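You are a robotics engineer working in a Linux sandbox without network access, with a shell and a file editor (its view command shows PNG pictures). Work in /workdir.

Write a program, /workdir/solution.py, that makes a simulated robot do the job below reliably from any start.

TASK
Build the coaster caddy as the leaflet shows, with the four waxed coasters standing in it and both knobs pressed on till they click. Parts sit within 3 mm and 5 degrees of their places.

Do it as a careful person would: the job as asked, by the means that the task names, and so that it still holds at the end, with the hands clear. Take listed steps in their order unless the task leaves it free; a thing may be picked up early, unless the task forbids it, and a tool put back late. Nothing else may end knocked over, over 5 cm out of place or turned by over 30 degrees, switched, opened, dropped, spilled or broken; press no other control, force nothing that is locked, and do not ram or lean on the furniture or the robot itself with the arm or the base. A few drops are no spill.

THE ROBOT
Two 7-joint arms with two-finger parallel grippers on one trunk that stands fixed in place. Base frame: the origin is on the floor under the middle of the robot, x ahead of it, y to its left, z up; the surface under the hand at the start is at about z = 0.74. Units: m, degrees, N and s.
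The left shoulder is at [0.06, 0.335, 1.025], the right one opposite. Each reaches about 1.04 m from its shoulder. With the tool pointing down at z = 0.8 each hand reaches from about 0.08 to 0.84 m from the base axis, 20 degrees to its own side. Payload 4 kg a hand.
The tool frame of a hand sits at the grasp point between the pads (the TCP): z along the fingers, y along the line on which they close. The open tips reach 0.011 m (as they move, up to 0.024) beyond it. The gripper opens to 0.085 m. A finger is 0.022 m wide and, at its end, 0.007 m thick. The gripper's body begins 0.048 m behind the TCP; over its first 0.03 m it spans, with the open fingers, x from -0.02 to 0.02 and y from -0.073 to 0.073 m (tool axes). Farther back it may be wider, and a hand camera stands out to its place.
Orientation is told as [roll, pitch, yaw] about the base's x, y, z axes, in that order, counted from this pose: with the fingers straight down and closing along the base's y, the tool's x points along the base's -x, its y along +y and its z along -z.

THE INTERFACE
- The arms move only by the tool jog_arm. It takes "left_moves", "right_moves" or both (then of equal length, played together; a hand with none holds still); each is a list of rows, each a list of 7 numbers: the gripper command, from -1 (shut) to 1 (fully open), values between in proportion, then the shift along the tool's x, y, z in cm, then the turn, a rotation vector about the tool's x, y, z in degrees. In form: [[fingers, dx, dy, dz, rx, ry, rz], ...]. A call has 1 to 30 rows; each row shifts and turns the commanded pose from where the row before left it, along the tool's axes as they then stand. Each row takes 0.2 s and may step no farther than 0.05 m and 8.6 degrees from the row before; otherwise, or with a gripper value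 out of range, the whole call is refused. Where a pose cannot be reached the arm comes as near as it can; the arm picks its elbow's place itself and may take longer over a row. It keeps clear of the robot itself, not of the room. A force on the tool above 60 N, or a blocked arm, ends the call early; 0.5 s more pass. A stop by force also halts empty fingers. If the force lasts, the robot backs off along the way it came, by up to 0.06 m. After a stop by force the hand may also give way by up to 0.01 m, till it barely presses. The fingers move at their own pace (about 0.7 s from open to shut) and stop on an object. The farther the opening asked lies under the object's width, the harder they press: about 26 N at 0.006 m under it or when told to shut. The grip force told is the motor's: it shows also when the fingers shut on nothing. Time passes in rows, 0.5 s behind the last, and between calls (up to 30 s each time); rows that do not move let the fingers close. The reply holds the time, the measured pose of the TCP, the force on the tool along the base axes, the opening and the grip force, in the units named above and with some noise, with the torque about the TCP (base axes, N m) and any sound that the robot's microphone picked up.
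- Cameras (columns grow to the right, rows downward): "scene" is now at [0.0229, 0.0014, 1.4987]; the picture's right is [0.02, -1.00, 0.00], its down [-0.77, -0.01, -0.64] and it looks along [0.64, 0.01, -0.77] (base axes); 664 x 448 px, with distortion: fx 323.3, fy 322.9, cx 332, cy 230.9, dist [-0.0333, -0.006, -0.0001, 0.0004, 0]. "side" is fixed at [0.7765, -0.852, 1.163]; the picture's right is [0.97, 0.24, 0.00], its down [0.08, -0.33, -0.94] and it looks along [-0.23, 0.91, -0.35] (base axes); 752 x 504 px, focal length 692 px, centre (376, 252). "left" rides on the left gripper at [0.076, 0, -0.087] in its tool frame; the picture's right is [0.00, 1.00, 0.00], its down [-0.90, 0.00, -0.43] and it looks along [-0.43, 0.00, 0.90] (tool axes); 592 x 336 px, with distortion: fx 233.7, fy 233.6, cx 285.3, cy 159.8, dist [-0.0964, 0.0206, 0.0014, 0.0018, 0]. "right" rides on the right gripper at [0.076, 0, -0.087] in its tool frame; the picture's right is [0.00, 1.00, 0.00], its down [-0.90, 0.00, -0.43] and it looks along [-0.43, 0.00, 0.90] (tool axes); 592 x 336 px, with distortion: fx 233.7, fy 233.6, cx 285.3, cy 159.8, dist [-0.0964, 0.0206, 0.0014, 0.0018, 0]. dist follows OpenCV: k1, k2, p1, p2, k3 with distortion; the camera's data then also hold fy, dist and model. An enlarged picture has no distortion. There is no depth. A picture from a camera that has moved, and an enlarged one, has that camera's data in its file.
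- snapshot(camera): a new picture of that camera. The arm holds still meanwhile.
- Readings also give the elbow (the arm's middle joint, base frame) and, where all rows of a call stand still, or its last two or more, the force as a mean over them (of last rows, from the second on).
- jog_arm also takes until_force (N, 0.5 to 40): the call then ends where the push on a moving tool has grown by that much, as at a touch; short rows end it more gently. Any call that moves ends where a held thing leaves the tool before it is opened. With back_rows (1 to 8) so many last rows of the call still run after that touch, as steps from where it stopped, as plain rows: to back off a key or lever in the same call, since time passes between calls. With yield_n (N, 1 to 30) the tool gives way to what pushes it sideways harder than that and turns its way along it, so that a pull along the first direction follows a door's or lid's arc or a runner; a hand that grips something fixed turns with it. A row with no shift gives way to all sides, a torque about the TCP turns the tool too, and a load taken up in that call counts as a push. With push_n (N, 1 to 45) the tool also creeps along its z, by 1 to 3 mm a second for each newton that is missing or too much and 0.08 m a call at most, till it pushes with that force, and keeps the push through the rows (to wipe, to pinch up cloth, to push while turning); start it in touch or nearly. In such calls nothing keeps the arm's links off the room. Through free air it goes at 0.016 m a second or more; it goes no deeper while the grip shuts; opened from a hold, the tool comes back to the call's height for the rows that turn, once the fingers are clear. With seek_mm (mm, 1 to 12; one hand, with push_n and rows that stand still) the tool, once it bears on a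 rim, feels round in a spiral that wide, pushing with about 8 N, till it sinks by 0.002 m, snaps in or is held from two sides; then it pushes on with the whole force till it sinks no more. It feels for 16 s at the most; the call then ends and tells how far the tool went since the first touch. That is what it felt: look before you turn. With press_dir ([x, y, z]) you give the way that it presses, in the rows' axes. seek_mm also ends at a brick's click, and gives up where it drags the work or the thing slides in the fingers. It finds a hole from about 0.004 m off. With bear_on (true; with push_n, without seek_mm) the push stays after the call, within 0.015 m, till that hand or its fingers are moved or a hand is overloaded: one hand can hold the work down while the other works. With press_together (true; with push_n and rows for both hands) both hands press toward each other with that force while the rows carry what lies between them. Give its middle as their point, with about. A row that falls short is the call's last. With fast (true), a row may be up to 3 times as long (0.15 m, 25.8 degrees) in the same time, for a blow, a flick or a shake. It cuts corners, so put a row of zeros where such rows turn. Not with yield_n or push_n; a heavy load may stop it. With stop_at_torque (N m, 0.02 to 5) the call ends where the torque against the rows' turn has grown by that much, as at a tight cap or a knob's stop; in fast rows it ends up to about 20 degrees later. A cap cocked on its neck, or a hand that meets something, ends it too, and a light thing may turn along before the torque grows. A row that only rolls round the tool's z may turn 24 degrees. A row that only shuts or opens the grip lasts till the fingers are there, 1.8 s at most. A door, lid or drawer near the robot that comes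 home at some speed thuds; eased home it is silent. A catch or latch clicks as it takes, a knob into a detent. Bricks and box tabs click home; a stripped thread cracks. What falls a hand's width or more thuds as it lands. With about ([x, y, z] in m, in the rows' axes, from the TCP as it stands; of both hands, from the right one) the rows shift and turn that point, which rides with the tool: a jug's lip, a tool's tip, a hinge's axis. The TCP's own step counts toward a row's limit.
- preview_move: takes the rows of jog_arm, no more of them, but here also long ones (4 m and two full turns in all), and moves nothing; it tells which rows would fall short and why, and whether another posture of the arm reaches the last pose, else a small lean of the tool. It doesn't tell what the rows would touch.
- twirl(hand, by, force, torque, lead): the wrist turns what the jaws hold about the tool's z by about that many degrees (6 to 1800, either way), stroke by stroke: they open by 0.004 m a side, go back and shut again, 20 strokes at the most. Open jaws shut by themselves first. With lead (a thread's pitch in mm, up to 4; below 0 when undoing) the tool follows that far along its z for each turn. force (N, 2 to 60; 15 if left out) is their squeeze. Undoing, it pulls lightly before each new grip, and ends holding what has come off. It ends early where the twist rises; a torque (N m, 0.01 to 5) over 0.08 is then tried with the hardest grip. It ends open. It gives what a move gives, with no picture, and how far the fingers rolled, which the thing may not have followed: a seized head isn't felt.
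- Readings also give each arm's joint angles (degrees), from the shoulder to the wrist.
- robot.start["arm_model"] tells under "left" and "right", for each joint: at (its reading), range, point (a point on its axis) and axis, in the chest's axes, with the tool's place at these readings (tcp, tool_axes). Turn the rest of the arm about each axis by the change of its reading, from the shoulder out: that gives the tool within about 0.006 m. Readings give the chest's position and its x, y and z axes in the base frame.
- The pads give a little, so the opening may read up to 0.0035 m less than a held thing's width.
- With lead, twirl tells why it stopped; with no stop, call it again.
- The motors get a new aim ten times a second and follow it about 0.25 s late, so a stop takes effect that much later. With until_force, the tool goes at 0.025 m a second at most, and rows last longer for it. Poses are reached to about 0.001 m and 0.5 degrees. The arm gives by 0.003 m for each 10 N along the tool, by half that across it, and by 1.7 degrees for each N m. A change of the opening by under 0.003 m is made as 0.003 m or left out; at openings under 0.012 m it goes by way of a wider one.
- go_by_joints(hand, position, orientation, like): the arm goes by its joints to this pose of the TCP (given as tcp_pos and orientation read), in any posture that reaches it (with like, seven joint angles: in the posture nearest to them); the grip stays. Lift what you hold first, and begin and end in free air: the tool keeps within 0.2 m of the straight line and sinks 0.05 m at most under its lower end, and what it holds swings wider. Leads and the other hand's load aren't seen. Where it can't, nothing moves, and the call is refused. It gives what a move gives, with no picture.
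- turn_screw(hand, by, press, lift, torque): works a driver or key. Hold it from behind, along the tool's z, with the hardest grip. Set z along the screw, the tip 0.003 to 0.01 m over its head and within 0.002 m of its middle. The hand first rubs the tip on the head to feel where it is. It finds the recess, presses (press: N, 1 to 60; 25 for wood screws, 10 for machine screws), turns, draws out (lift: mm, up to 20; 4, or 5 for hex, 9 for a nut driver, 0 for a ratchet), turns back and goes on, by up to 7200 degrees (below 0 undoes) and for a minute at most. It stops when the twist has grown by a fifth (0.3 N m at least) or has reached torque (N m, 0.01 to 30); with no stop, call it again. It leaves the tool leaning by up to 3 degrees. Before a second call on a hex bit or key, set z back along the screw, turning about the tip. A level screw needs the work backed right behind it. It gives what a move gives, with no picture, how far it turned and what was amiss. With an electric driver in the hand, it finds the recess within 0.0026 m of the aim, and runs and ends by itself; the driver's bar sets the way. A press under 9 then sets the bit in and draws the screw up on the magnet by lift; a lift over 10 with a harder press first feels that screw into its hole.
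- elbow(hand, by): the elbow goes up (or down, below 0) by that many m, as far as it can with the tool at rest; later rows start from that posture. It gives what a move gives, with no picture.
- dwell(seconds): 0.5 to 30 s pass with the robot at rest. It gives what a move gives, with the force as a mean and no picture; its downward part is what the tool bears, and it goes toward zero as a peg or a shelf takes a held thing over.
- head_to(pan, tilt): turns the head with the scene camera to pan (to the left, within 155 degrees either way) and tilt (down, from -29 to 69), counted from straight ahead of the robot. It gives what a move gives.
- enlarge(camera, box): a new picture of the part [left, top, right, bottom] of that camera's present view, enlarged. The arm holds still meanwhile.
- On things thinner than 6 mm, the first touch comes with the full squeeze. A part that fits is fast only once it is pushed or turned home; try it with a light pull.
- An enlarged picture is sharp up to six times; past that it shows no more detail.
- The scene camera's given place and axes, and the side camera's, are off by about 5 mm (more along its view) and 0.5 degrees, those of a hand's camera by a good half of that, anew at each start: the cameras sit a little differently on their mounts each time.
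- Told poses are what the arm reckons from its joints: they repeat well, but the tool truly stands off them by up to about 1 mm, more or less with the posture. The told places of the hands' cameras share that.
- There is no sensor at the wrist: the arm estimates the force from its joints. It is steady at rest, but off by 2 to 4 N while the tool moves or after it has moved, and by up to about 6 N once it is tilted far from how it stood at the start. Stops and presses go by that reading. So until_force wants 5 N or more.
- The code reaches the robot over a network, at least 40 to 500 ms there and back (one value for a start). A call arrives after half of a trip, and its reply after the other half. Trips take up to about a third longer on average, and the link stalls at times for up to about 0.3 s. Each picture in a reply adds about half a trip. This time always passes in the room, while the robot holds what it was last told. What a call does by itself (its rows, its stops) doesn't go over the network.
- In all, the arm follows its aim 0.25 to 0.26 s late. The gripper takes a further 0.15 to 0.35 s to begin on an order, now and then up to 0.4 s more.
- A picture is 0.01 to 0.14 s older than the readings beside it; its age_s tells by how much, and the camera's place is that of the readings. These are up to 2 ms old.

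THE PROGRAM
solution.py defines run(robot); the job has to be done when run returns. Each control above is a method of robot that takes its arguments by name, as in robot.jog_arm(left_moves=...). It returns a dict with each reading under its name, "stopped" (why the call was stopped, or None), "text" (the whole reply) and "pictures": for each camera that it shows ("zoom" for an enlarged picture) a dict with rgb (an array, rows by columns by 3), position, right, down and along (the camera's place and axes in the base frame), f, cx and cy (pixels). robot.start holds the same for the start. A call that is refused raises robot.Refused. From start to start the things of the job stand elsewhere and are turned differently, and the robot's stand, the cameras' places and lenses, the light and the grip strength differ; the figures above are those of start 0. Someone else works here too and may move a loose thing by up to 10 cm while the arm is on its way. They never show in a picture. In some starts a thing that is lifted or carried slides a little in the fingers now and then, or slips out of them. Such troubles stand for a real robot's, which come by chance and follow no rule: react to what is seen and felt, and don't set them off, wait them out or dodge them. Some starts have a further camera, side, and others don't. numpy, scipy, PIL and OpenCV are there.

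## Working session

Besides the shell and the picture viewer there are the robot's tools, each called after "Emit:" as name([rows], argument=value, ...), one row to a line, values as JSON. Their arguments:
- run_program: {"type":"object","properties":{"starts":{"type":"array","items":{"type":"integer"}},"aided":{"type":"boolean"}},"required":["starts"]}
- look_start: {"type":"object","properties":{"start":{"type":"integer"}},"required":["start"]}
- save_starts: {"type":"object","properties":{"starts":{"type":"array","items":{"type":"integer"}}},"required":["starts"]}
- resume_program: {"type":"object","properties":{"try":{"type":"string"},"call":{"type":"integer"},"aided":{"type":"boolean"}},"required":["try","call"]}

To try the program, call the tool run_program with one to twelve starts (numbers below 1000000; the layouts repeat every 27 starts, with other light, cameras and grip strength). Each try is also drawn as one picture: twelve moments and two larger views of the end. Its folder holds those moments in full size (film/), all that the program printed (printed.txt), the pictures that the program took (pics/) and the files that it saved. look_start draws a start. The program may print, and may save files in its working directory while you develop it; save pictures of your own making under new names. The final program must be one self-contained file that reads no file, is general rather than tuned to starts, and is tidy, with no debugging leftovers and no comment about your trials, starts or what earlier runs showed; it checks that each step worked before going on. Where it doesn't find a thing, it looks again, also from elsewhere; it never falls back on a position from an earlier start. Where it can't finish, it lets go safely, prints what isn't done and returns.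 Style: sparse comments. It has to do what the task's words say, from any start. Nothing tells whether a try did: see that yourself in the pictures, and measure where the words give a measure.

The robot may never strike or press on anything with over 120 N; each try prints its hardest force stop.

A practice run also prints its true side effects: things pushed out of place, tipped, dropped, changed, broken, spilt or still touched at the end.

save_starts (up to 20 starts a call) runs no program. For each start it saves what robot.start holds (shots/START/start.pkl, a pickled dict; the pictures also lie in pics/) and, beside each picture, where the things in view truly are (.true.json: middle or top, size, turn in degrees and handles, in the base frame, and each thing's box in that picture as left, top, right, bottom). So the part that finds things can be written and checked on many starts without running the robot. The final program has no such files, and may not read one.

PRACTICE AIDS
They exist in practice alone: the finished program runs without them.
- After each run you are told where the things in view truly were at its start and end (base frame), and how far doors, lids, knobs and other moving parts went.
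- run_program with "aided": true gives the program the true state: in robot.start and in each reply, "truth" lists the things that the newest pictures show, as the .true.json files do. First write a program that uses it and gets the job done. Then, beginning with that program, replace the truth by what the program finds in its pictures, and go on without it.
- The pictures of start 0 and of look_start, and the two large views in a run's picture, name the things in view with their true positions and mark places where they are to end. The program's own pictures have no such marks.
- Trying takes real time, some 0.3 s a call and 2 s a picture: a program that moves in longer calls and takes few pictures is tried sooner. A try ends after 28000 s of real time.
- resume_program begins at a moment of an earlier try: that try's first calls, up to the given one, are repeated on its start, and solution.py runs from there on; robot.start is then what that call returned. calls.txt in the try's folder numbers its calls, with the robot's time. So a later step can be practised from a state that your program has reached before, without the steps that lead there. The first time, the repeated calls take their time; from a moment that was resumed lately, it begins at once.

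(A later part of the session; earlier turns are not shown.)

```bash
cd /workdir; cat dev/p1_geom.py dev/p2_vision.py
```

```text
"""Builds the coaster caddy: end pieces, rails, coasters, handle bar, knobs.

Parts are found by fitting their edges to pictures. Lengths are in m and angles in
degrees; only the drawings of the kit and of the hand are in mm.
"""
from dataclasses import dataclass, field
from functools import cached_property, lru_cache
from itertools import product

import cv2
import numpy as np
from scipy.spatial import ConvexHull
from scipy.spatial.transform import Rotation

MM = 1e-3
TABLE = 0.74
DOWN = np.diag([-1.0, 1.0, -1.0, 1.0])
UP = np.array([0.0, 0.0, 1.0])


class Trouble(Exception):
    """A step didn't work."""


# ---------------------------------------------------------------- poses

def pose(p=(0, 0, 0), yaw=0.0, pitch=0.0, roll=0.0):
    T = np.eye(4)
    T[:3, :3] = Rotation.from_euler("xyz", [roll, pitch, yaw], degrees=True).as_matrix()
    T[:3, 3] = p
    return T


def twist(v):
    """The pose for a shift (m) and a rotation vector (radians)."""
    T = np.eye(4)
    T[:3, :3] = Rotation.from_rotvec(v[3:]).as_matrix()
    T[:3, 3] = v[:3]
    return T


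def untwist(T):
    return np.r_[T[:3, 3], Rotation.from_matrix(T[:3, :3]).as_rotvec()]


def inverse(T):
    return np.linalg.inv(T)


def apply(T, points):
    return np.asarray(points, float) @ T[:3, :3].T + T[:3, 3]


def shifted(T, by):
    T = T.copy()
    T[:3, 3] += by
    return T


def heading(T):
    return np.degrees(np.arctan2(-T[0, 1], T[1, 1]))


def wrap(angle):
    return (angle + 180) % 360 - 180


def norm(v):
    return np.linalg.norm(v, axis=-1)


def unit(v):
    return v / np.maximum(norm(v), 1e-12)[..., None]


def gap(A, B):
    """Distance and angle between two poses."""
    v = untwist(inverse(A) @ B)
    return norm(v[:3]), np.degrees(norm(v[3:]))


# ---------------------------------------------------------------- shapes

EDGE = np.dtype([("at", float, 3), ("along", float, 3), ("n1", float, 3), ("n2", float, 3),
                 ("bevel", float), ("smooth", bool), ("share", float)])


class Solid:
    """A convex body: its planes, and points along its edges."""

    def __init__(self, planes, wire):
        self.planes, self.wire = planes, wire
        self.centre = (wire.min(0) + wire.max(0)) / 2
        self.radius = norm(wire - self.centre).max()

    @classmethod
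    def around(cls, corners):
        points = np.asarray(corners, float) * MM
        hull = ConvexHull(points)
        wire = [points[hull.vertices]]
        for a, b, _, _ in hull_edges(hull):
            wire.append(np.linspace(a, b, int(norm(b - a) / 0.006) + 2)[1:-1])
        return cls(np.unique(hull.equations.round(7), axis=0), np.vstack(wire))

    def moved(self, T):
        normals = self.planes[:, :3] @ T[:3, :3].T
        return Solid(np.c_[normals, self.planes[:, 3] - normals @ T[:3, 3]], apply(T, self.wire))

    def distance(self, points):
        return (points @ self.planes[:, :3].T + self.planes[:, 3]).max(1)

    def hides(self, points, eye):
        near = points @ self.planes[:, :3].T + self.planes[:, 3]
        far = self.planes[:, :3] @ eye + self.planes[:, 3]
        with np.errstate(divide="ignore", invalid="ignore"):
            cross = near / (near - far)
        enter = np.where(near > 0, np.where(far < 0, cross, 2.0), 0.0).max(1)
        leave = np.where((near <= 0) & (far > 0), cross, 1.0).min(1)
        return enter < leave


def hull_edges(hull):
    for i, face in enumerate(hull.simplices):
        for k, j in enumerate(hull.neighbors[i]):
            n1, n2 = hull.equations[i, :3], hull.equations[j, :3]
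            if j > i and n1 @ n2 < 0.99999:
                a, b = hull.points[np.delete(face, k)]
                yield a, b, n1, n2


def edge(a, b, n1, n2, bevel=0.0, smooth=False):
    length = norm(b - a)
    count = max(1, int(length / 0.004))
    marks = np.zeros(count, EDGE)
    marks["at"] = a + np.outer((np.arange(count) + 0.5) / count, b - a)
    marks["along"], marks["n1"], marks["n2"] = (b - a) / length, n1, n2
    marks["bevel"], marks["smooth"] = bevel * MM, smooth
    marks["share"] = min(1.0, length / 0.004) / np.sqrt(count)
    return marks


class Shape:
    """Solids, which hide and obstruct, and marks along the edges that show in pictures."""

    def __init__(self, solids=(), marks=()):
        self.solids = list(solids)
        self.marks = np.concatenate([np.zeros(0, EDGE), *marks])

    def __add__(self, other):
        return Shape(self.solids + other.solids, [self.marks, other.marks])

    def moved(self, T):
        marks = self.marks.copy()
        marks["at"] = apply(T, marks["at"])
        for name in ("along", "n1", "n2"):
            marks[name] = marks[name] @ T[:3, :3].T
        return Shape([s.moved(T) for s in self.solids], [marks])

    def points(self):
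        return np.vstack([s.wire for s in self.solids])

    def distance(self, points):
        return np.min([s.distance(points) for s in self.solids], 0)


def lift_outline(outline, level, axis):
    return np.insert(np.asarray(outline, float), axis, level, axis=1)


def slab(outline, lo, hi, axis=2):
    corners = np.vstack([lift_outline(outline, lo, axis), lift_outline(outline, hi, axis)])
    return Shape([Solid.around(corners)])


def rims(outline, lo, hi, axis=2, bevel=0.6, hole=False):
    """The edges of an anticlockwise outline drawn out from lo to hi, or the mouth of a hole."""
    flat = np.asarray(outline, float)
    run = unit(np.roll(flat, -1, 0) - flat)
    out = lift_outline(run[:, ::-1] * [1, -1], 0, axis) * (-1 if hole else 1)
    low, high = (lift_outline(flat, level, axis) * MM for level in (lo, hi))
    cap, marks = np.eye(3)[axis], []
    for i in range(len(flat)):
        marks.append(edge(high[i], high[(i + 1) % len(flat)], cap, out[i], bevel))
        if hole:
            continue
        marks.append(edge(low[i], low[(i + 1) % len(flat)], -cap, out[i], bevel))
        if run[i - 1, 0] * run[i, 1] > run[i - 1, 1] * run[i, 0]:
            marks.append(edge(low[i], high[i], out[i - 1], out[i], smooth=out[i - 1] @ out[i] > 0.8))
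    return Shape(marks=marks)


def prism(outline, lo, hi, axis=2, bevel=0.6):
    return slab(outline, lo, hi, axis) + rims(outline, lo, hi, axis, bevel)


def rectangle(x0, x1, y0, y1):
    return [(x0, y0), (x1, y0), (x1, y1), (x0, y1)]


def circle(radius, x=0.0, sides=16):
    turn = np.arange(sides) * 2 * np.pi / sides
    return np.c_[x + radius * np.cos(turn), radius * np.sin(turn)]


def rounded(half_x, half_y, radius):
    return [(sx * (half_x - radius) + radius * np.cos(a), sy * (half_y - radius) + radius * np.sin(a))
            for k, (sx, sy) in enumerate([(1, 1), (-1, 1), (-1, -1), (1, -1)])
            for a in np.radians(90 * k + np.array([0, 30, 60, 90]))]


def mirrored(half):
    return half + [(-x, z) for x, z in reversed(half)]


def lathe(profile):
    corners = np.vstack([lift_outline(circle(r), z, 2) for r, z in profile])
    marks = [edge(*e, smooth=True) for e in hull_edges(ConvexHull(corners * MM))]
    return Shape([Solid.around(corners)], marks)


def total(shapes):
    return sum(shapes, Shape())


def clearance(one, other, limit=0.03):
    """The least distance between two shapes, told only up to the limit."""
    if not one.solids or not other.solids:
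        return limit
    centres = [np.array([s.centre for s in shape.solids]) for shape in (one, other)]
    radii = [np.array([s.radius for s in shape.solids]) for shape in (one, other)]
    bound = norm(centres[0][:, None] - centres[1]) - radii[0][:, None] - radii[1]
    for i, j in zip(*np.nonzero(bound < limit)):
        a, b = one.solids[i], other.solids[j]
        if b.distance(a.centre[None])[0] - a.radius < limit:
            limit = min(limit, a.distance(b.wire).min(), b.distance(a.wire).min())
    return limit


# ---------------------------------------------------------------- the kit
# Each part has x along its length, y through its gripped width and z up.

def draw_base():
    pockets = [rectangle(x - 8, x + 8, -48.1, 48.1) for x in (-39, -13, 13, 39)]
    pockets += [rectangle(x - 6.4, x + 6.4, -25.4, 25.4) for x in (-66, 66)]
    return prism(rounded(86, 68, 5), -20, 0) + total(rims(p, 0, 0, bevel=1.1, hole=True) for p in pockets)


def draw_end():
    side = [(25, -13.5), (25, 0), (67, 0), (67, 36), (60.5, 36), (60.5, 24), (49.5, 24), (49.5, 36),
            (43.5, 42), (15, 112), (15, 132)]
    pieces = [rectangle(-25, 25, -13.5, 0), rectangle(-67, 67, 0, 24), rectangle(60.5, 67, 24, 36),
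              rectangle(-67, -60.5, 24, 36), mirrored(side[6:9]), mirrored(side[8:10]), mirrored(side[9:])]
    peg = lathe([(4.5, 132), (4.5, 153), (3.5, 154)])
    return total(slab(p, -6, 6, 1) for p in pieces) + rims(mirrored(side), -6, 6, 1) + peg


def draw_rail():
    side = [(59.5, 0), (59.5, 8), (72.5, 8), (72.5, 0), (84, 0), (84, 22)]
    return slab(rectangle(-84, 84, 0, 22), -5, 5, 1) + rims(mirrored(side), -5, 5, 1)


def draw_coaster():
    wood = prism(rectangle(-47.5, 47.5, 0, 95), -7.5, 4.5, 1, 0.8)
    cork = prism(rectangle(-46.5, 46.5, 1, 94), 4.5, 7.5, 1, 0.0)
    shape = wood + cork
    return Shape(shape.solids, [shape.marks[abs(shape.marks["at"][:, 1] - 0.0045) > 1e-6]])


def draw_bar():
    holes = [rims(circle(5, x, 12), 12, 12, bevel=0.8, hole=True) for x in (-66, 66)]
    return prism(rounded(82, 13, 8), 0, 12) + total(holes)


SHAPES = {"base": draw_base(), "end piece": draw_end(), "rail": draw_rail(), "coaster": draw_coaster(),
          "handle bar": draw_bar(), "knob": lathe([(10, 0), (10, 16), (8, 20), (4, 22)]),
          "rack": prism(rounded(57, 89, 5), -20, 0), "stand": prism(rounded(57, 51, 5), -20, 0),
          "leaflet": prism([(0, 0), (193, 0), (134, 265)], -210, 210, 0, 0.0)}


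@lru_cache(maxsize=None)
def draw_hand(opening):
    """The gripper, its camera and the wrist in the tool frame, at an opening in whole mm."""
    y = opening / 2
    z = np.sqrt(57 ** 2 - (y - 6.3) ** 2) - 57
    pivot = np.array([57 + opening * 0.12, -66 - opening * 0.2])
    outlines = [(11, rectangle(y, y + 6.5, z - 13.5, z + 24)),
                (7.5, [(y, z - 20), (y + 13, z - 20), (y + 13, z + 12), (y + 11, z + 17.5), (y, z + 17.5)]),
                (13.5, [(y + 1, z - 17), (y + 15, z - 16), (y + 31, z - 22), (y + 28, z - 33), (y + 1, z - 30)]),
                (19.5, [(y + 1, z - 24), (y + 13, z - 24), (19, -84), (7, -84)]),
                (17, [(y + 20, z - 30), (y + 31, z - 24), pivot + (7, 0), pivot + (0, -7), (35, -82), (33, -60)])]
    parts = [slab(np.array(o, float) * [side, 1], -half, half, 0) for side in (1, -1) for half, o in outlines]
    camera = [(65, -93), (87, -83), (98, -106), (77, -116)]
    parts += [slab(mirrored([(19, -49), (42, -80), (38, -102)]), -17, 17, 0),
              slab(circle(39, sides=8), -160, -100), slab(circle(48, sides=8), -330, -160),
              slab(rectangle(-55, -30, -14, 14), -121, -83), slab(rectangle(20, 82, -46, 46), -185, -150),
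              slab(camera, -14, 14, 1), slab([(38, -120), (75, -103), (77, -112), (38, -129)], -6, 6, 1)]
    return total(parts)


def hand_shape(opening):
    return draw_hand(int(round(opening / MM)))


def draw_pads():
    """The edges of the fully open pads that the hand's camera sees best."""
    outline = [(-11, -26.5), (11, -26.5), (11, 8.5), (8.5, 11), (-8.5, 11), (-11, 8.5)]
    pads = total(prism(outline, lo, lo + 5.2, 1, 0.0) for lo in (43.8, -49))
    rubber = total(prism(outline, lo, lo + 1.3, 1, 0.0) for lo in (42.5, -43.8))
    x, y, z = rubber.marks["at"].T / MM
    grey, dark = pads.marks["at"][:, 0] > 10.9 * MM, (abs(y) < 42.6) & (z > -14) & (x < 8.5)
    return Shape(pads.solids + rubber.solids, [pads.marks[grey], rubber.marks[dark]])


# ---------------------------------------------------------------- pictures

BENCH = np.array([(x, y, TABLE) for x in np.arange(0.16, 1.0, 0.007) for y in np.arange(-0.66, 0.46, 0.007)])


def camera_pose(position, right, down, along):
    T = pose(position)
    T[:3, :3] = Rotation.from_matrix(np.transpose([right, down, along])).as_matrix()
    return T


class Picture:
    def __init__(self, data, T=None, hand=Shape()):
        self.data, self.hand = data, hand
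        self.T = camera_pose(data["position"], data["right"], data["down"], data["along"]) if T is None else T
        self.focal = np.array([data["f"], data.get("fy") or data["f"]])
        self.middle = np.array([data["cx"], data["cy"]]) - 0.5
        self.lens = np.zeros(5) if data.get("dist") is None else np.asarray(data["dist"], float)
        rgb = np.asarray(data["rgb"], np.float32)
        self.size = np.array(rgb.shape[1::-1])
        r, g, b = cv2.split(np.log(cv2.GaussianBlur(rgb, (0, 0), 0.7) + 8))
        self.tones = cv2.merge([g, 2.0 * (r - g), g - b])

    @property
    def eye(self):
        return self.T[:3, 3]

    def project(self, points):
        v = (points - self.eye) @ self.T[:3, :3]
        depth = np.maximum(v[..., 2], 1e-3)
        x, y = v[..., 0] / depth, v[..., 1] / depth
        k1, k2, p1, p2, k3 = self.lens
        r = np.minimum(x * x + y * y, 2.5)
        gain = 1 + r * (k1 + r * (k2 + r * k3))
        bent = [x * gain + 2 * p1 * x * y + p2 * (r + 2 * x * x), y * gain + p1 * (r + 2 * y * y) + 2 * p2 * x * y]
        return np.stack(bent, -1) * self.focal + self.middle

    def onto(self, pixels, height):
        """Where the rays through these pixels meet a level plane."""
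        bent = ((np.asarray(pixels, float) - self.middle) / self.focal).reshape(-1, 1, 2)
        flat = cv2.undistortPoints(bent, np.eye(3), self.lens).reshape(-1, 2)
        rays = np.c_[flat, np.ones(len(flat))] @ self.T[:3, :3].T
        return self.eye + rays * ((height - self.eye[2]) / np.minimum(rays[:, 2:], -1e-3))

    def inside(self, pixels, margin=3):
        return ((pixels >= margin) & (pixels <= self.size - 1 - margin)).all(-1)

    def pixel_size(self, point):
        return (point - self.eye) @ self.T[:3, 2] / self.focal[0]

    def hidden(self, points, screens):
        hidden = np.zeros(len(points), bool)
        for solid in self.hand.solids + screens.solids:
            hidden |= solid.hides(points, self.eye)
        return hidden

    def visible(self, shape, screens):
        """The marks of a placed shape that this camera sees, moved onto their bevels."""
        m = shape.marks
        view = self.eye - m["at"]
        f1, f2 = (m["n1"] * view).sum(1), (m["n2"] * view).sum(1)
        outline = f1 * f2 < 0
        keep = outline | ((f1 > 0) & (f2 > 0) & ~m["smooth"])
        keep &= self.inside(self.project(m["at"])) & (abs((unit(view) * m["along"]).sum(1)) < 0.97)
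        m, f1, f2, outline = m[keep], f1[keep], f2[keep], outline[keep]
        blocked = self.hidden(m["at"] + (m["n1"] + m["n2"]) * 0.0004, screens + shape)
        back = np.where(outline, np.where((f1 > 0) == (f1 + f2 > 0), 1.0, 0.0), 0.5)[:, None]
        m["at"] -= m["bevel"][:, None] * (back * m["n1"] + (1 - back) * m["n2"])
        return m[~blocked]

    def normals(self, marks):
        """The marks' pixels, and the directions along and across their edges there."""
        pixels = self.project(marks["at"])
        along = (self.project(marks["at"] + marks["along"] * MM) - pixels)
        return pixels, along, unit(along)[:, ::-1] * [1, -1]

    def edges_near(self, marks, reach):
        """Offsets (pixels) and strengths of the tone changes across each mark."""
        pixels, along, across = self.normals(marks)
        offsets = np.arange(-reach - 1.5, reach + 1.6, 0.5)
        line = pixels[:, None] + offsets[:, None] * across[:, None]
        tones = sum(sample(self.tones, line + k * along[:, None]) for k in (-1.0, -0.5, 0.0, 0.5, 1.0)) / 5
        slope = norm(tones[:, 2:] - tones[:, :-2])
        left, mid, right = slope[:, :-2], slope[:, 1:-1], slope[:, 2:]
        peak = (mid > left) & (mid >= right)
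        exact = offsets[2:-2] + 0.25 * (left - right) / np.minimum(left - 2 * mid + right, -1e-9)
        return across, np.where(peak, exact, 0.0), np.where(peak, mid, 0.0)

    def edge_map(self, blur):
        """How clearly an edge of each of eight directions runs near each pixel."""
        gx, gy = (cv2.Sobel(self.tones, cv2.CV_32F, *d, scale=0.125) for d in ((1, 0), (0, 1)))
        xx, xy, yy = (gx * gx).sum(2), (gx * gy).sum(2), (gy * gy).sum(2)
        energy = xx + yy + 1e-9
        clear = energy / (energy + 0.035 ** 2)
        size = 2 * int(round(blur / 2)) + 1
        disc = cv2.getStructuringElement(cv2.MORPH_ELLIPSE, (size, size))
        layers = []
        for a in np.arange(8) * np.pi / 8:
            match = (xx * np.cos(a) ** 2 + 2 * xy * np.cos(a) * np.sin(a) + yy * np.sin(a) ** 2) / energy
            layers.append(cv2.GaussianBlur(cv2.dilate((clear * match ** 4).astype(np.float32), disc), (0, 0), blur / 2))
        return np.array(layers)

    @cached_property
    def woods(self):
        """How much each pixel looks like pale wood or walnut, judged against the green bench."""
        pixels = self.project(BENCH)
        tones = sample(self.tones, pixels[None, self.inside(pixels)])[0]
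        tones = tones[tones[:, 0] > np.percentile(tones[:, 0], 30)]
        bench = np.median(tones[tones[:, 1] <= np.percentile(tones[:, 1], 15)], 0)
        red, yellow = (self.tones[..., 1] - bench[1]) / 2, self.tones[..., 2] - bench[2]
        wood = ramp(red, 0.15, 0.25) * ramp(yellow, 0.0, 0.1) * ramp(red, 0.85, 0.7)
        return {"pale": wood * ramp(red - yellow, 0.22, 0.14) * ramp(yellow, 1.1, 0.9),
                "walnut": wood * ramp(red - yellow, 0.1, 0.18) * ramp(red, 0.28, 0.38)}

    def without(self, image, shape):
        image = image.copy()
        for solid in self.hand.solids + shape.solids:
            ahead = solid.wire[self.pixel_size(solid.wire) > 2e-5]
            if len(ahead) > 2:
                cv2.fillConvexPoly(image, cv2.convexHull(self.project(ahead).clip(-3000, 3000).astype(np.int32)), 0)
        return image


def ramp(values, zero, one):
    return np.clip((values - zero) / (one - zero), 0, 1).astype(np.float32)


def sample(image, pixels):
    pixels = pixels.astype(np.float32)
    return cv2.remap(image, pixels[..., 0], pixels[..., 1], cv2.INTER_LINEAR, borderMode=cv2.BORDER_REPLICATE)


# ---------------------------------------------------------------- fitting

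def spread(x, y, z, roll, pitch, yaw):
    """Standard deviations of a pose along its own axes, from mm and degrees."""
    return np.maximum(np.r_[np.array([x, y, z]) * MM, np.radians([roll, pitch, yaw])], 1e-6)


@dataclass
class Guess:
    """A shape at a pose that a fit may change by about its spread."""
    shape: Shape
    T: np.ndarray
    spread: np.ndarray
    change: np.ndarray = field(default_factory=lambda: np.zeros(6))
    error: np.ndarray = None
    support: float = 0.0
    seen: int = 0
    score: float = 0.0

    def placed(self):
        return self.shape.moved(self.T)


def measure(picture, guess, placed, screens, window):
    """For each visible mark: pixels per twist of the guess, offset to its edge, noise and weight."""
    marks = picture.visible(placed, screens)
    guess.seen, guess.support = len(marks), 0.0
    if not len(marks):
        return np.zeros((0, 6)), np.zeros(0), np.zeros(0), np.zeros(0)
    at, axes = marks["at"], guess.T[:3, :3]
    size = picture.pixel_size(at)
    width = np.maximum(window / size, 1.2)
    across, found, strength = picture.edges_near(marks, min(np.ceil(2 * np.median(width)), 40))
    best = np.arange(len(marks)), (np.sqrt(strength) * np.exp(-0.5 * (found / width[:, None]) ** 2)).argmax(1)
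    found, strength = found[best], strength[best]
    here = picture.project(at)
    slopes = np.stack([((picture.project(at + d) - here) * across).sum(1) / 1e-4 for d in np.eye(3) * 1e-4], 1)
    levers = np.c_[slopes @ axes, np.cross(at - guess.T[:3, 3], slopes) @ axes]
    noise = np.hypot(0.25, 0.00025 / size)
    guess.support = np.mean((strength > 0.02) & (abs(found) < 2.5 * noise))
    clear = strength ** 2 / (strength ** 2 + 0.03 ** 2)
    return levers, found, np.maximum(noise, width / 3), clear * marks["share"] / noise ** 2


def fit(picture, guesses, screens=Shape(), reach=0.004):
    """Moves the guesses till their edges lie on the picture's edges."""
    for window in [reach * 0.55 ** k for k in range(9) if reach * 0.55 ** k > 0.001] + [0.001, 0.0008]:
        placed = [g.placed() for g in guesses]
        for i, guess in enumerate(guesses):
            others = total(placed[:i] + placed[i + 1:]) + screens
            levers, found, noise, weight = measure(picture, guess, placed[i], others, window)
            prior, move = guess.spread ** -2.0, np.zeros(6)
            for soft in (3.0, 2.0, 1.5, 1.5):
                w = weight / (1 + ((found - levers @ move) / (soft * noise)) ** 2) ** 2
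                information = levers.T @ (levers * w[:, None]) + np.diag(prior)
                move = np.linalg.solve(information, levers.T @ (w * found) - prior * guess.change)
            guess.T, guess.change = guess.T @ twist(move), guess.change + move
            guess.error = np.sqrt(np.diag(np.linalg.inv(information)))
    return guesses[0]


def search(picture, shape, T, span, turn, screens=Shape(), step=0.002):
    """The shift in T's own x and y, and the turn about its z, that best lay the shape on edges."""
    layers = picture.edge_map(max(1.5, step / picture.pixel_size(T[:3, 3])))
    grid = np.arange(-int(span / step), int(span / step) + 1) * step
    shifts = np.array([(x, y, 0.0) for x in grid for y in grid if np.hypot(x, y) <= span]) @ T[:3, :3].T
    angle = np.degrees(1.5 * step / max(norm(shape.marks["at"][:, :2]).max(), step))
    best = (0.0, T)
    for yaw in np.arange(-int(turn / angle), int(turn / angle) + 1) * angle:
        turned = T @ pose(yaw=yaw)
        marks = picture.visible(shape.moved(turned), screens)
        if len(marks) < 6:
            continue
        marks = marks[::1 + len(marks) // 160]
        across = picture.normals(marks)[2]
        layer = np.round(np.arctan2(across[:, 1], across[:, 0]) * 8 / np.pi).astype(int) % 8
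        pixels = picture.project(marks["at"] + shifts[:, None]).round().astype(int)
        x, y = np.clip(pixels, 0, picture.size - 1).transpose(2, 0, 1)
        scores = (layers[layer, y, x] * picture.inside(pixels)) @ marks["share"] / marks["share"].sum()
        if scores.max() > best[0]:
            best = (scores.max(), shifted(turned, shifts[scores.argmax()]))
    return best


def probes(shape):
    """Points inside a shape, and a level ring round it."""
    corners = shape.points()
    cloud = np.random.default_rng(0).uniform(corners.min(0) - 0.02, corners.max(0) + 0.02, (6000, 3))
    core = cloud[shape.distance(cloud) < -0.002][:60]
    cloud[:, 2] = core[:, 2].mean()
    return core, cloud[abs(shape.distance(cloud) - 0.013) < 0.003][:40]


def likeness(picture, image, points, places):
    pixels = picture.project(points + places[:, None])
    return (sample(image, pixels) * picture.inside(pixels, 0)).mean(1)


def detect(picture, shape, wood, rest, screens, body=None, turn=180):
    """The best fit of a shape that lies anywhere on the bench as rest shows, or None.

    The body is the part of the shape that is made of that wood. Its colour
    proposes poses, and the edges judge them.
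    """
    image = picture.without(picture.woods[wood], screens)
    core, ring = probes((body or shape).moved(rest))
    places = BENCH - (0, 0, TABLE)
    pixels = picture.project(places + core.mean(0))
    near = sample(cv2.dilate(image, np.ones((9, 9))), pixels[None])[0]
    places = places[(near > 0.5) & picture.inside(pixels)]
    proposals = []
    for yaw in np.arange(0, turn, 6) if len(places) else []:
        R = pose(yaw=yaw)
        scores = likeness(picture, image, apply(R, core), places) - 0.6 * likeness(picture, image, apply(R, ring), places)
        proposals += [(scores[i], pose(places[i], yaw)) for i in np.argsort(-scores)[:40] if scores[i] > 0.3]
    best, tried = None, []
    for _, P in sorted(proposals, key=lambda proposal: -proposal[0]):
        if len(tried) < 5 and all(d > 0.02 or 20 < a < turn - 20 for d, a in (gap(P, Q) for Q in tried)):
            tried.append(P)
            guess = refit(picture, shape, P @ rest, screens, 0.012, 8 if turn > 6 else 0)
            colour = likeness(picture, image, apply(guess.T @ inverse(rest), core), np.zeros((1, 3)))[0]
            guess.score = guess.support * colour
            if guess.seen > 8 and guess.score > (best.score if best else 0.4):
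                best = guess
    return best


def refit(picture, shape, T, screens, span, turn):
    """Fits a shape that lies level, within this span and turn of T."""
    upright = pose(T[:3, 3])
    guess = Guess(shape.moved(inverse(upright) @ T), upright, spread(5, 5, 0.7, 0.2, 0.2, 2 if turn else 0))
    if span:
        guess.T = search(picture, guess.shape, upright, span, turn, screens)[1]
    fit(picture, [guess], screens, 0.003)
    guess.shape, guess.T = shape, pose((*guess.T[:2, 3], T[2, 3]), heading(guess.T)) @ inverse(upright) @ T
    return guess


def shown(picture, shape, screens):
    """The share of a placed shape that nothing hides."""
    core = probes(shape)[0]
    return np.mean(picture.inside(picture.project(core), 10) & ~picture.hidden(core, screens))


def wood_share(picture, shape, wood, screens):
    core = probes(shape)[0]
    core = core[picture.inside(picture.project(core)) & ~picture.hidden(core, screens)]
    return likeness(picture, picture.woods[wood], core, np.zeros((1, 3)))[0] if len(core) > 5 else 0.0
```

```bash
cd /workdir; cat dev/p3_arm.py dev/p4_kit.py
```

```text
# ---------------------------------------------------------------- the arms

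CAMERA = camera_pose((0.076, 0, -0.087), (0, 1, 0), (-0.903, 0, -0.43), (-0.43, 0, 0.903))
OPEN = 0.085
TIP = 0.024


def tool(p, yaw, lean=0.0):
    """A tool pose; a lean above 0 tips the wrist toward the camera's side."""
    return pose(p, yaw, -lean) @ DOWN


def wrist(T):
    return T[:3, 3] - 0.31 * T[:3, 2]


def swing_and_yaw(T):
    axis = np.cross(-UP, T[:3, 2])
    swing = unit(axis) * np.arctan2(norm(axis), -T[2, 2])
    return swing, heading(twist(np.r_[0, 0, 0, -swing]) @ T)


def line(A, B, step, turn=7.0):
    """The poses on the straight way from A to B, without A."""
    distance, angle = gap(A, B)
    count = int(max(1, np.ceil(distance / step), np.ceil(angle / turn)))
    v = untwist(inverse(A) @ B)
    return [A @ twist(v * k / count) for k in range(1, count + 1)]


def rows_along(start, path, command):
    steps = [untwist(inverse(A) @ B) for A, B in zip([start] + path, path)]
    return [[command] + np.r_[v[:3] * 100, np.degrees(v[3:])].tolist() for v in steps]


class Arm:
    def __init__(self, robot, side):
        self.robot, self.side = robot, side
        self.sign = 1 if side == "left" else -1
        self.shoulder = np.array([0.06, 0.335 * self.sign, 1.025])
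        self.rest = tool((0.13, 0.75 * self.sign, 1.08), 130 * self.sign)
        self.command = 1.0
        self.camera = CAMERA
        self.note(robot.start)

    def note(self, reply):
        roll, pitch, yaw = reply[self.side + "_orientation"]
        self.T = pose(reply[self.side + "_tcp_pos"], yaw, pitch, roll) @ DOWN
        self.width = reply[self.side + "_gripper_width"]
        self.force = np.array(reply[self.side + "_force"])
        self.joints = reply[self.side + "_joint angles"]
        self.reply = reply

    def azimuth(self, T):
        x, y, _ = wrist(T) - self.shoulder
        return np.degrees(np.arctan2(y, x))

    def winding(self, T, about=165):
        """The tool's yaw against the arm's own direction; the wrist turns through 0 to 360."""
        turn = self.sign * (swing_and_yaw(T)[1] - self.azimuth(T))
        return about + wrap(turn - about)

    def strain(self, T):
        """0 well within reach, 1 at its limit."""
        distance, turn = norm(wrist(T) - self.shoulder), self.winding(T)
        return max(0.0, (distance - 0.66) / 0.06, (0.34 - distance) / 0.07, (10 - turn) / 28, (turn - 310) / 40)

    def sweep(self, A, B, from_here=True, step=0.035):
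        """The poses from A to B, round the shoulder and the way that the wrist can turn."""
        (swing_a, _), (swing_b, _) = swing_and_yaw(A), swing_and_yaw(B)
        turn_a = self.winding(A, 180 - self.joints[6]) if from_here else self.winding(A)
        yaw_a, yaw_b = self.azimuth(A) + self.sign * turn_a, self.azimuth(B) + self.sign * self.winding(B)
        ends = np.array([A[:3, 3], B[:3, 3]]) - self.shoulder
        least = min(0.32, *norm(ends[:, :2]))
        poses = []
        for s in np.linspace(0, 1, 25):
            p = ends[0] + s * (ends[1] - ends[0])
            p[:2] = unit(p[:2]) * max(norm(p[:2]), least)
            swing = twist(np.r_[p + self.shoulder, swing_a + s * (swing_b - swing_a)])
            poses.append(swing @ tool((0, 0, 0), yaw_a + s * (yaw_b - yaw_a)))
        effort = np.cumsum([0.0] + [max(d / step, a / 7.0, 1e-6) for d, a in map(gap, poses, poses[1:])])
        at = np.interp(np.linspace(0, effort[-1], int(effort[-1]) + 2)[1:], effort, np.arange(25))
        below = np.minimum(at.astype(int), 23)
        return [poses[i] @ twist(untwist(inverse(poses[i]) @ poses[i + 1]) * (s - i)) for i, s in zip(below, at)]

    def can_follow(self, path):
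        path = path[::-(len(path) // 30 + 1)][::-1]
        try:
            reply = self.robot.preview_move(**{self.side + "_moves": rows_along(self.T, path, self.command)})
        except self.robot.Refused:
            return False
        return "fall short" not in reply["text"]

    def jog(self, rows, **options):
        self.note(self.robot.jog_arm(**{self.side + "_moves": rows}, **options))
        return self.reply["stopped"]

    def follow(self, path, **options):
        """Goes through these poses; returns why it stopped early, or None."""
        for first in range(0, len(path), 27):
            chunk = path[first:first + 27]
            chunk = line(self.T, chunk[0], 0.048, 8.3) + chunk[1:]
            stopped = self.jog(rows_along(self.T, chunk[:30], self.command), **options)
            if stopped or gap(self.T, chunk[-1])[0] > 0.02:
                return stopped or "the pose is out of reach"
        return None

    def settle(self, T, within=0.0004):
        for _ in range(3):
            distance, angle = gap(self.T, T)
            if distance < within and angle < 0.25:
                break
            self.follow(line(self.T, self.T @ twist(0.6 * untwist(inverse(self.T) @ T)), 0.01))

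    def grip(self, opening):
        self.command = float(np.clip(2 * opening / OPEN - 1, -1, 1))
        self.jog([[self.command] + [0.0] * 6] * 2)

    def shape(self):
        return hand_shape(self.width).moved(self.T)

    def look(self):
        self.note(self.robot.dwell(seconds=0.5))
        data = self.robot.snapshot(camera=self.side)["pictures"][self.side]
        return Picture(data, self.T @ self.camera, self.shape())

    def calibrate(self, picture):
        """Finds how the camera sits on the hand, from the open pads."""
        pads = draw_pads().moved(inverse(CAMERA))
        tries = [Guess(pads, picture.T @ pose((0, 0, z)), spread(1.6, 1.6, 6, 0.17, 0.17, 0.17)) for z in (0, -0.006, 0.006)]
        best = max((fit(picture, [guess], reach=0.005) for guess in tries), key=lambda guess: guess.support)
        self.camera = CAMERA @ inverse(best.T) @ picture.T
        return best.support


# ---------------------------------------------------------------- the steps of the leaflet

@dataclass(eq=False)
class Kind:
    name: str
    wood: str
    width: float  # between the fingers
    seats: list  # on the base
    hover: float  # this far over its seat it is still free
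    grips: list  # (cost, tool pose in the part's frame)
    turns: tuple = (0, 180)
    tilts: tuple = (0,)

    @property
    def shape(self):
        return SHAPES[self.name]


def grip_at(x, z, yaw, lean):
    """The tool pose with the middle of the finger tips at x, z (mm) of a part."""
    T = pose(yaw=yaw) @ tool((x * MM, 0, z * MM), 0, lean)
    return shifted(T, -TIP * T[:3, 2])


def lean_cost(lean, best=0):
    return abs(lean - best) / 40 + (0.3 if lean < 0 else 0)


def low_grips(floor, yaws):
    return [(lean_cost(lean), grip_at(3 * np.sin(np.radians(lean)), floor + 8 * abs(np.sin(np.radians(lean))), yaw, lean))
            for yaw in yaws for lean in (0, 12, 24, 36, -12, -24, -36)]


END = Kind("end piece", "pale", 0.012, [pose((x * MM, 0, 0), 90) for x in (-66, 66)], 0.026,
           [(lean_cost(lean), grip_at(20 * np.sin(np.radians(lean)), 99, yaw, lean))
            for yaw in (0, 180) for lean in (0, 12, 22, 32, -12, -22, -32)])
RAIL = Kind("rail", "walnut", 0.010, [pose((0, y * MM, 0.016)) for y in (-55, 55)], 0.036, low_grips(5, (0, 180)))
COASTER = Kind("coaster", "pale", 0.015, [pose((x * MM, 0, -0.014), 90) for x in (-39, -13, 13, 39)], 0.062,
               [(lean_cost(lean, 25), grip_at(x, 80, yaw, lean)) for yaw in (0, 180)
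                for x, lean in ((-33, 30), (-35, 20), (-36, 10), (0, 0), (33, -30), (35, -20))], tilts=(0, -2, 2))
BAR = Kind("handle bar", "walnut", 0.026, [pose((0, 0, 0.132))], 0.036, low_grips(2.5, (0, 180)))
KNOB = Kind("knob", "walnut", 0.020, [pose((x * MM, 0, 0.144)) for x in (-66, 66)], 0.034, low_grips(4, range(0, 360, 30)),
            turns=tuple(range(0, 360, 30)))
STEPS = [END, RAIL, COASTER, BAR, KNOB]
HOLDERS = {"rack": (COASTER, [pose((0, y * MM, -0.015)) for y in (-69, -23, 23, 69)]),
           "stand": (END, [pose((0, y * MM, 0)) for y in (-32, 32)])}


@dataclass(eq=False)
class Part:
    kind: Kind
    T: np.ndarray
    rough: bool = True

    def placed(self):
        return self.kind.shape.moved(self.T)


class Bench:
    """What is known of the things on the bench."""

    def __init__(self):
        self.base = None
        self.rough = {"base", "rack", "stand"}
        self.fixed = {}
        self.keep_off = Shape()
        self.loose = []
        self.fitted = []  # parts with their poses on the base

    def caddy(self, without=None):
        return SHAPES["base"] + total(part.placed() for part in self.fitted if part is not without)

    def free_seats(self, kind):
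        taken = [part.T for part in self.fitted if part.kind is kind]
        return [S for S in kind.seats if all(gap(S, T)[0] > 0.005 for T in taken)]

    def missing(self, kind):
        return len(self.free_seats(kind)) - sum(part.kind is kind for part in self.loose)

    def things(self, *without):
        """The shapes of all that is known, but for those parts and names."""
        shapes = [SHAPES[name].moved(T) for name, T in self.fixed.items() if name not in without]
        shapes += [part.placed() for part in self.loose if part not in without]
        if self.base is not None and "base" not in without:
            shapes.append(self.caddy().moved(self.base))
        return total(shapes)

    def lay_out(self, picture):
        """Finds the base, the holders with their parts, and the leaflet."""
        self.base, self.fixed, self.loose = None, {}, []
        if not self.find_base(picture):
            return False
        for name, (kind, slots) in HOLDERS.items():
            body = total(kind.shape.moved(S) for S in slots)
            found = detect(picture, SHAPES[name] + body, kind.wood, pose((0, 0, TABLE + 0.02)), self.things(), body)
            if not found:
                return False
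            self.fixed[name] = found.T
            self.loose += [Part(kind, found.T @ S) for S in slots]
        along = self.fixed["stand"][:3, 3] - self.fixed["rack"][:3, 3]
        for part in self.loose:
            if part.T[:3, 1] @ along > 0:  # the cork faces away from the stand
                part.T = part.T @ pose(yaw=180)
        row = pose((*self.fixed["stand"][:2, 3], TABLE), np.degrees(np.arctan2(along[1], along[0])))
        self.fixed["leaflet"] = search(picture, SHAPES["leaflet"], row @ pose((-0.225, 0.103, 0)), 0.09, 6,
                                       self.things(), 0.004)[1]
        # Beyond the stand are the hoses, valves and sign of another job; behind the bench is a wall.
        zones = [(165, 500, -220, 50, 16), (160, 500, 50, 200, 130), (190, 500, 160, 200, 420), (-600, 500, 320, 360, 600)]
        self.keep_off = total(slab(rectangle(*zone[:4]), 0, zone[4]) for zone in zones).moved(row)
        return True

    def find_base(self, picture):
        found = detect(picture, self.caddy(), "pale", pose((0, 0, TABLE + 0.02)), self.things("base"), SHAPES["base"],
                       360 if self.fitted else 180)
        if found:
            self.base = found.T
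        return bool(found)

    def find_loose(self, picture, rough):
        for kind in (BAR, RAIL, KNOB):
            for _ in range(self.missing(kind)):
                found = detect(picture, kind.shape, kind.wood, pose((0, 0, TABLE)), self.things(), turn=6 if kind is KNOB else 180)
                if not found:
                    break
                self.loose.append(Part(kind, found.T, rough))

    def check_base(self, picture, screens=Shape()):
        """Follows the caddy in a hand's picture; False if it should show there and doesn't."""
        screens = screens + self.things("base")
        if len(picture.visible(self.caddy().moved(self.base), screens)) < 80:
            return True
        for span in (0.025,) if "base" in self.rough else (0.0, 0.025):
            found = refit(picture, self.caddy(), self.base, screens, span, 6)
            if found.support > 0.5:
                self.base = found.T
                self.rough.discard("base")
                return True
        return self.find_base(picture)

    def check_holders(self, picture):
        for name, (kind, _) in HOLDERS.items():
            T = self.fixed[name]
            parts = [part for part in self.loose if part.kind is kind and part.rough]
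            shape = SHAPES[name] + total(part.placed() for part in parts).moved(inverse(T))
            screens = self.things(name, *parts)
            if name in self.rough and len(picture.visible(shape.moved(T), screens)) > 150:
                found = refit(picture, shape, T, screens, 0.022, 4)
                if found.support > 0.5:
                    self.fixed[name] = found.T
                    self.rough.discard(name)
                    for part in parts:
                        part.T, part.rough = found.T @ inverse(T) @ part.T, False

    def check_part(self, picture, part):
        screens = self.things(part)
        for span in (0.025,) if part.rough else (0.0, 0.012):
            found = refit(picture, part.kind.shape, part.T, screens, span, 0 if part.kind is KNOB else 8)
            if found.seen > 8 and found.support * wood_share(picture, found.placed(), part.kind.wood, screens) > 0.42:
                part.T, part.rough = found.T, False
                return True
        return False

    def update(self, picture, wanted=None):
        """Follows all that a hand's picture shows well, and drops what is no longer there."""
        self.check_holders(picture)
        base_seen = self.check_base(picture)
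        for part in list(self.loose):
            if part is wanted or (part.kind.wood == "walnut" and shown(picture, part.placed(), self.things(part)) > 0.8):
                if not self.check_part(picture, part):
                    self.loose.remove(part)
        self.find_loose(picture, False)
        return base_seen
```

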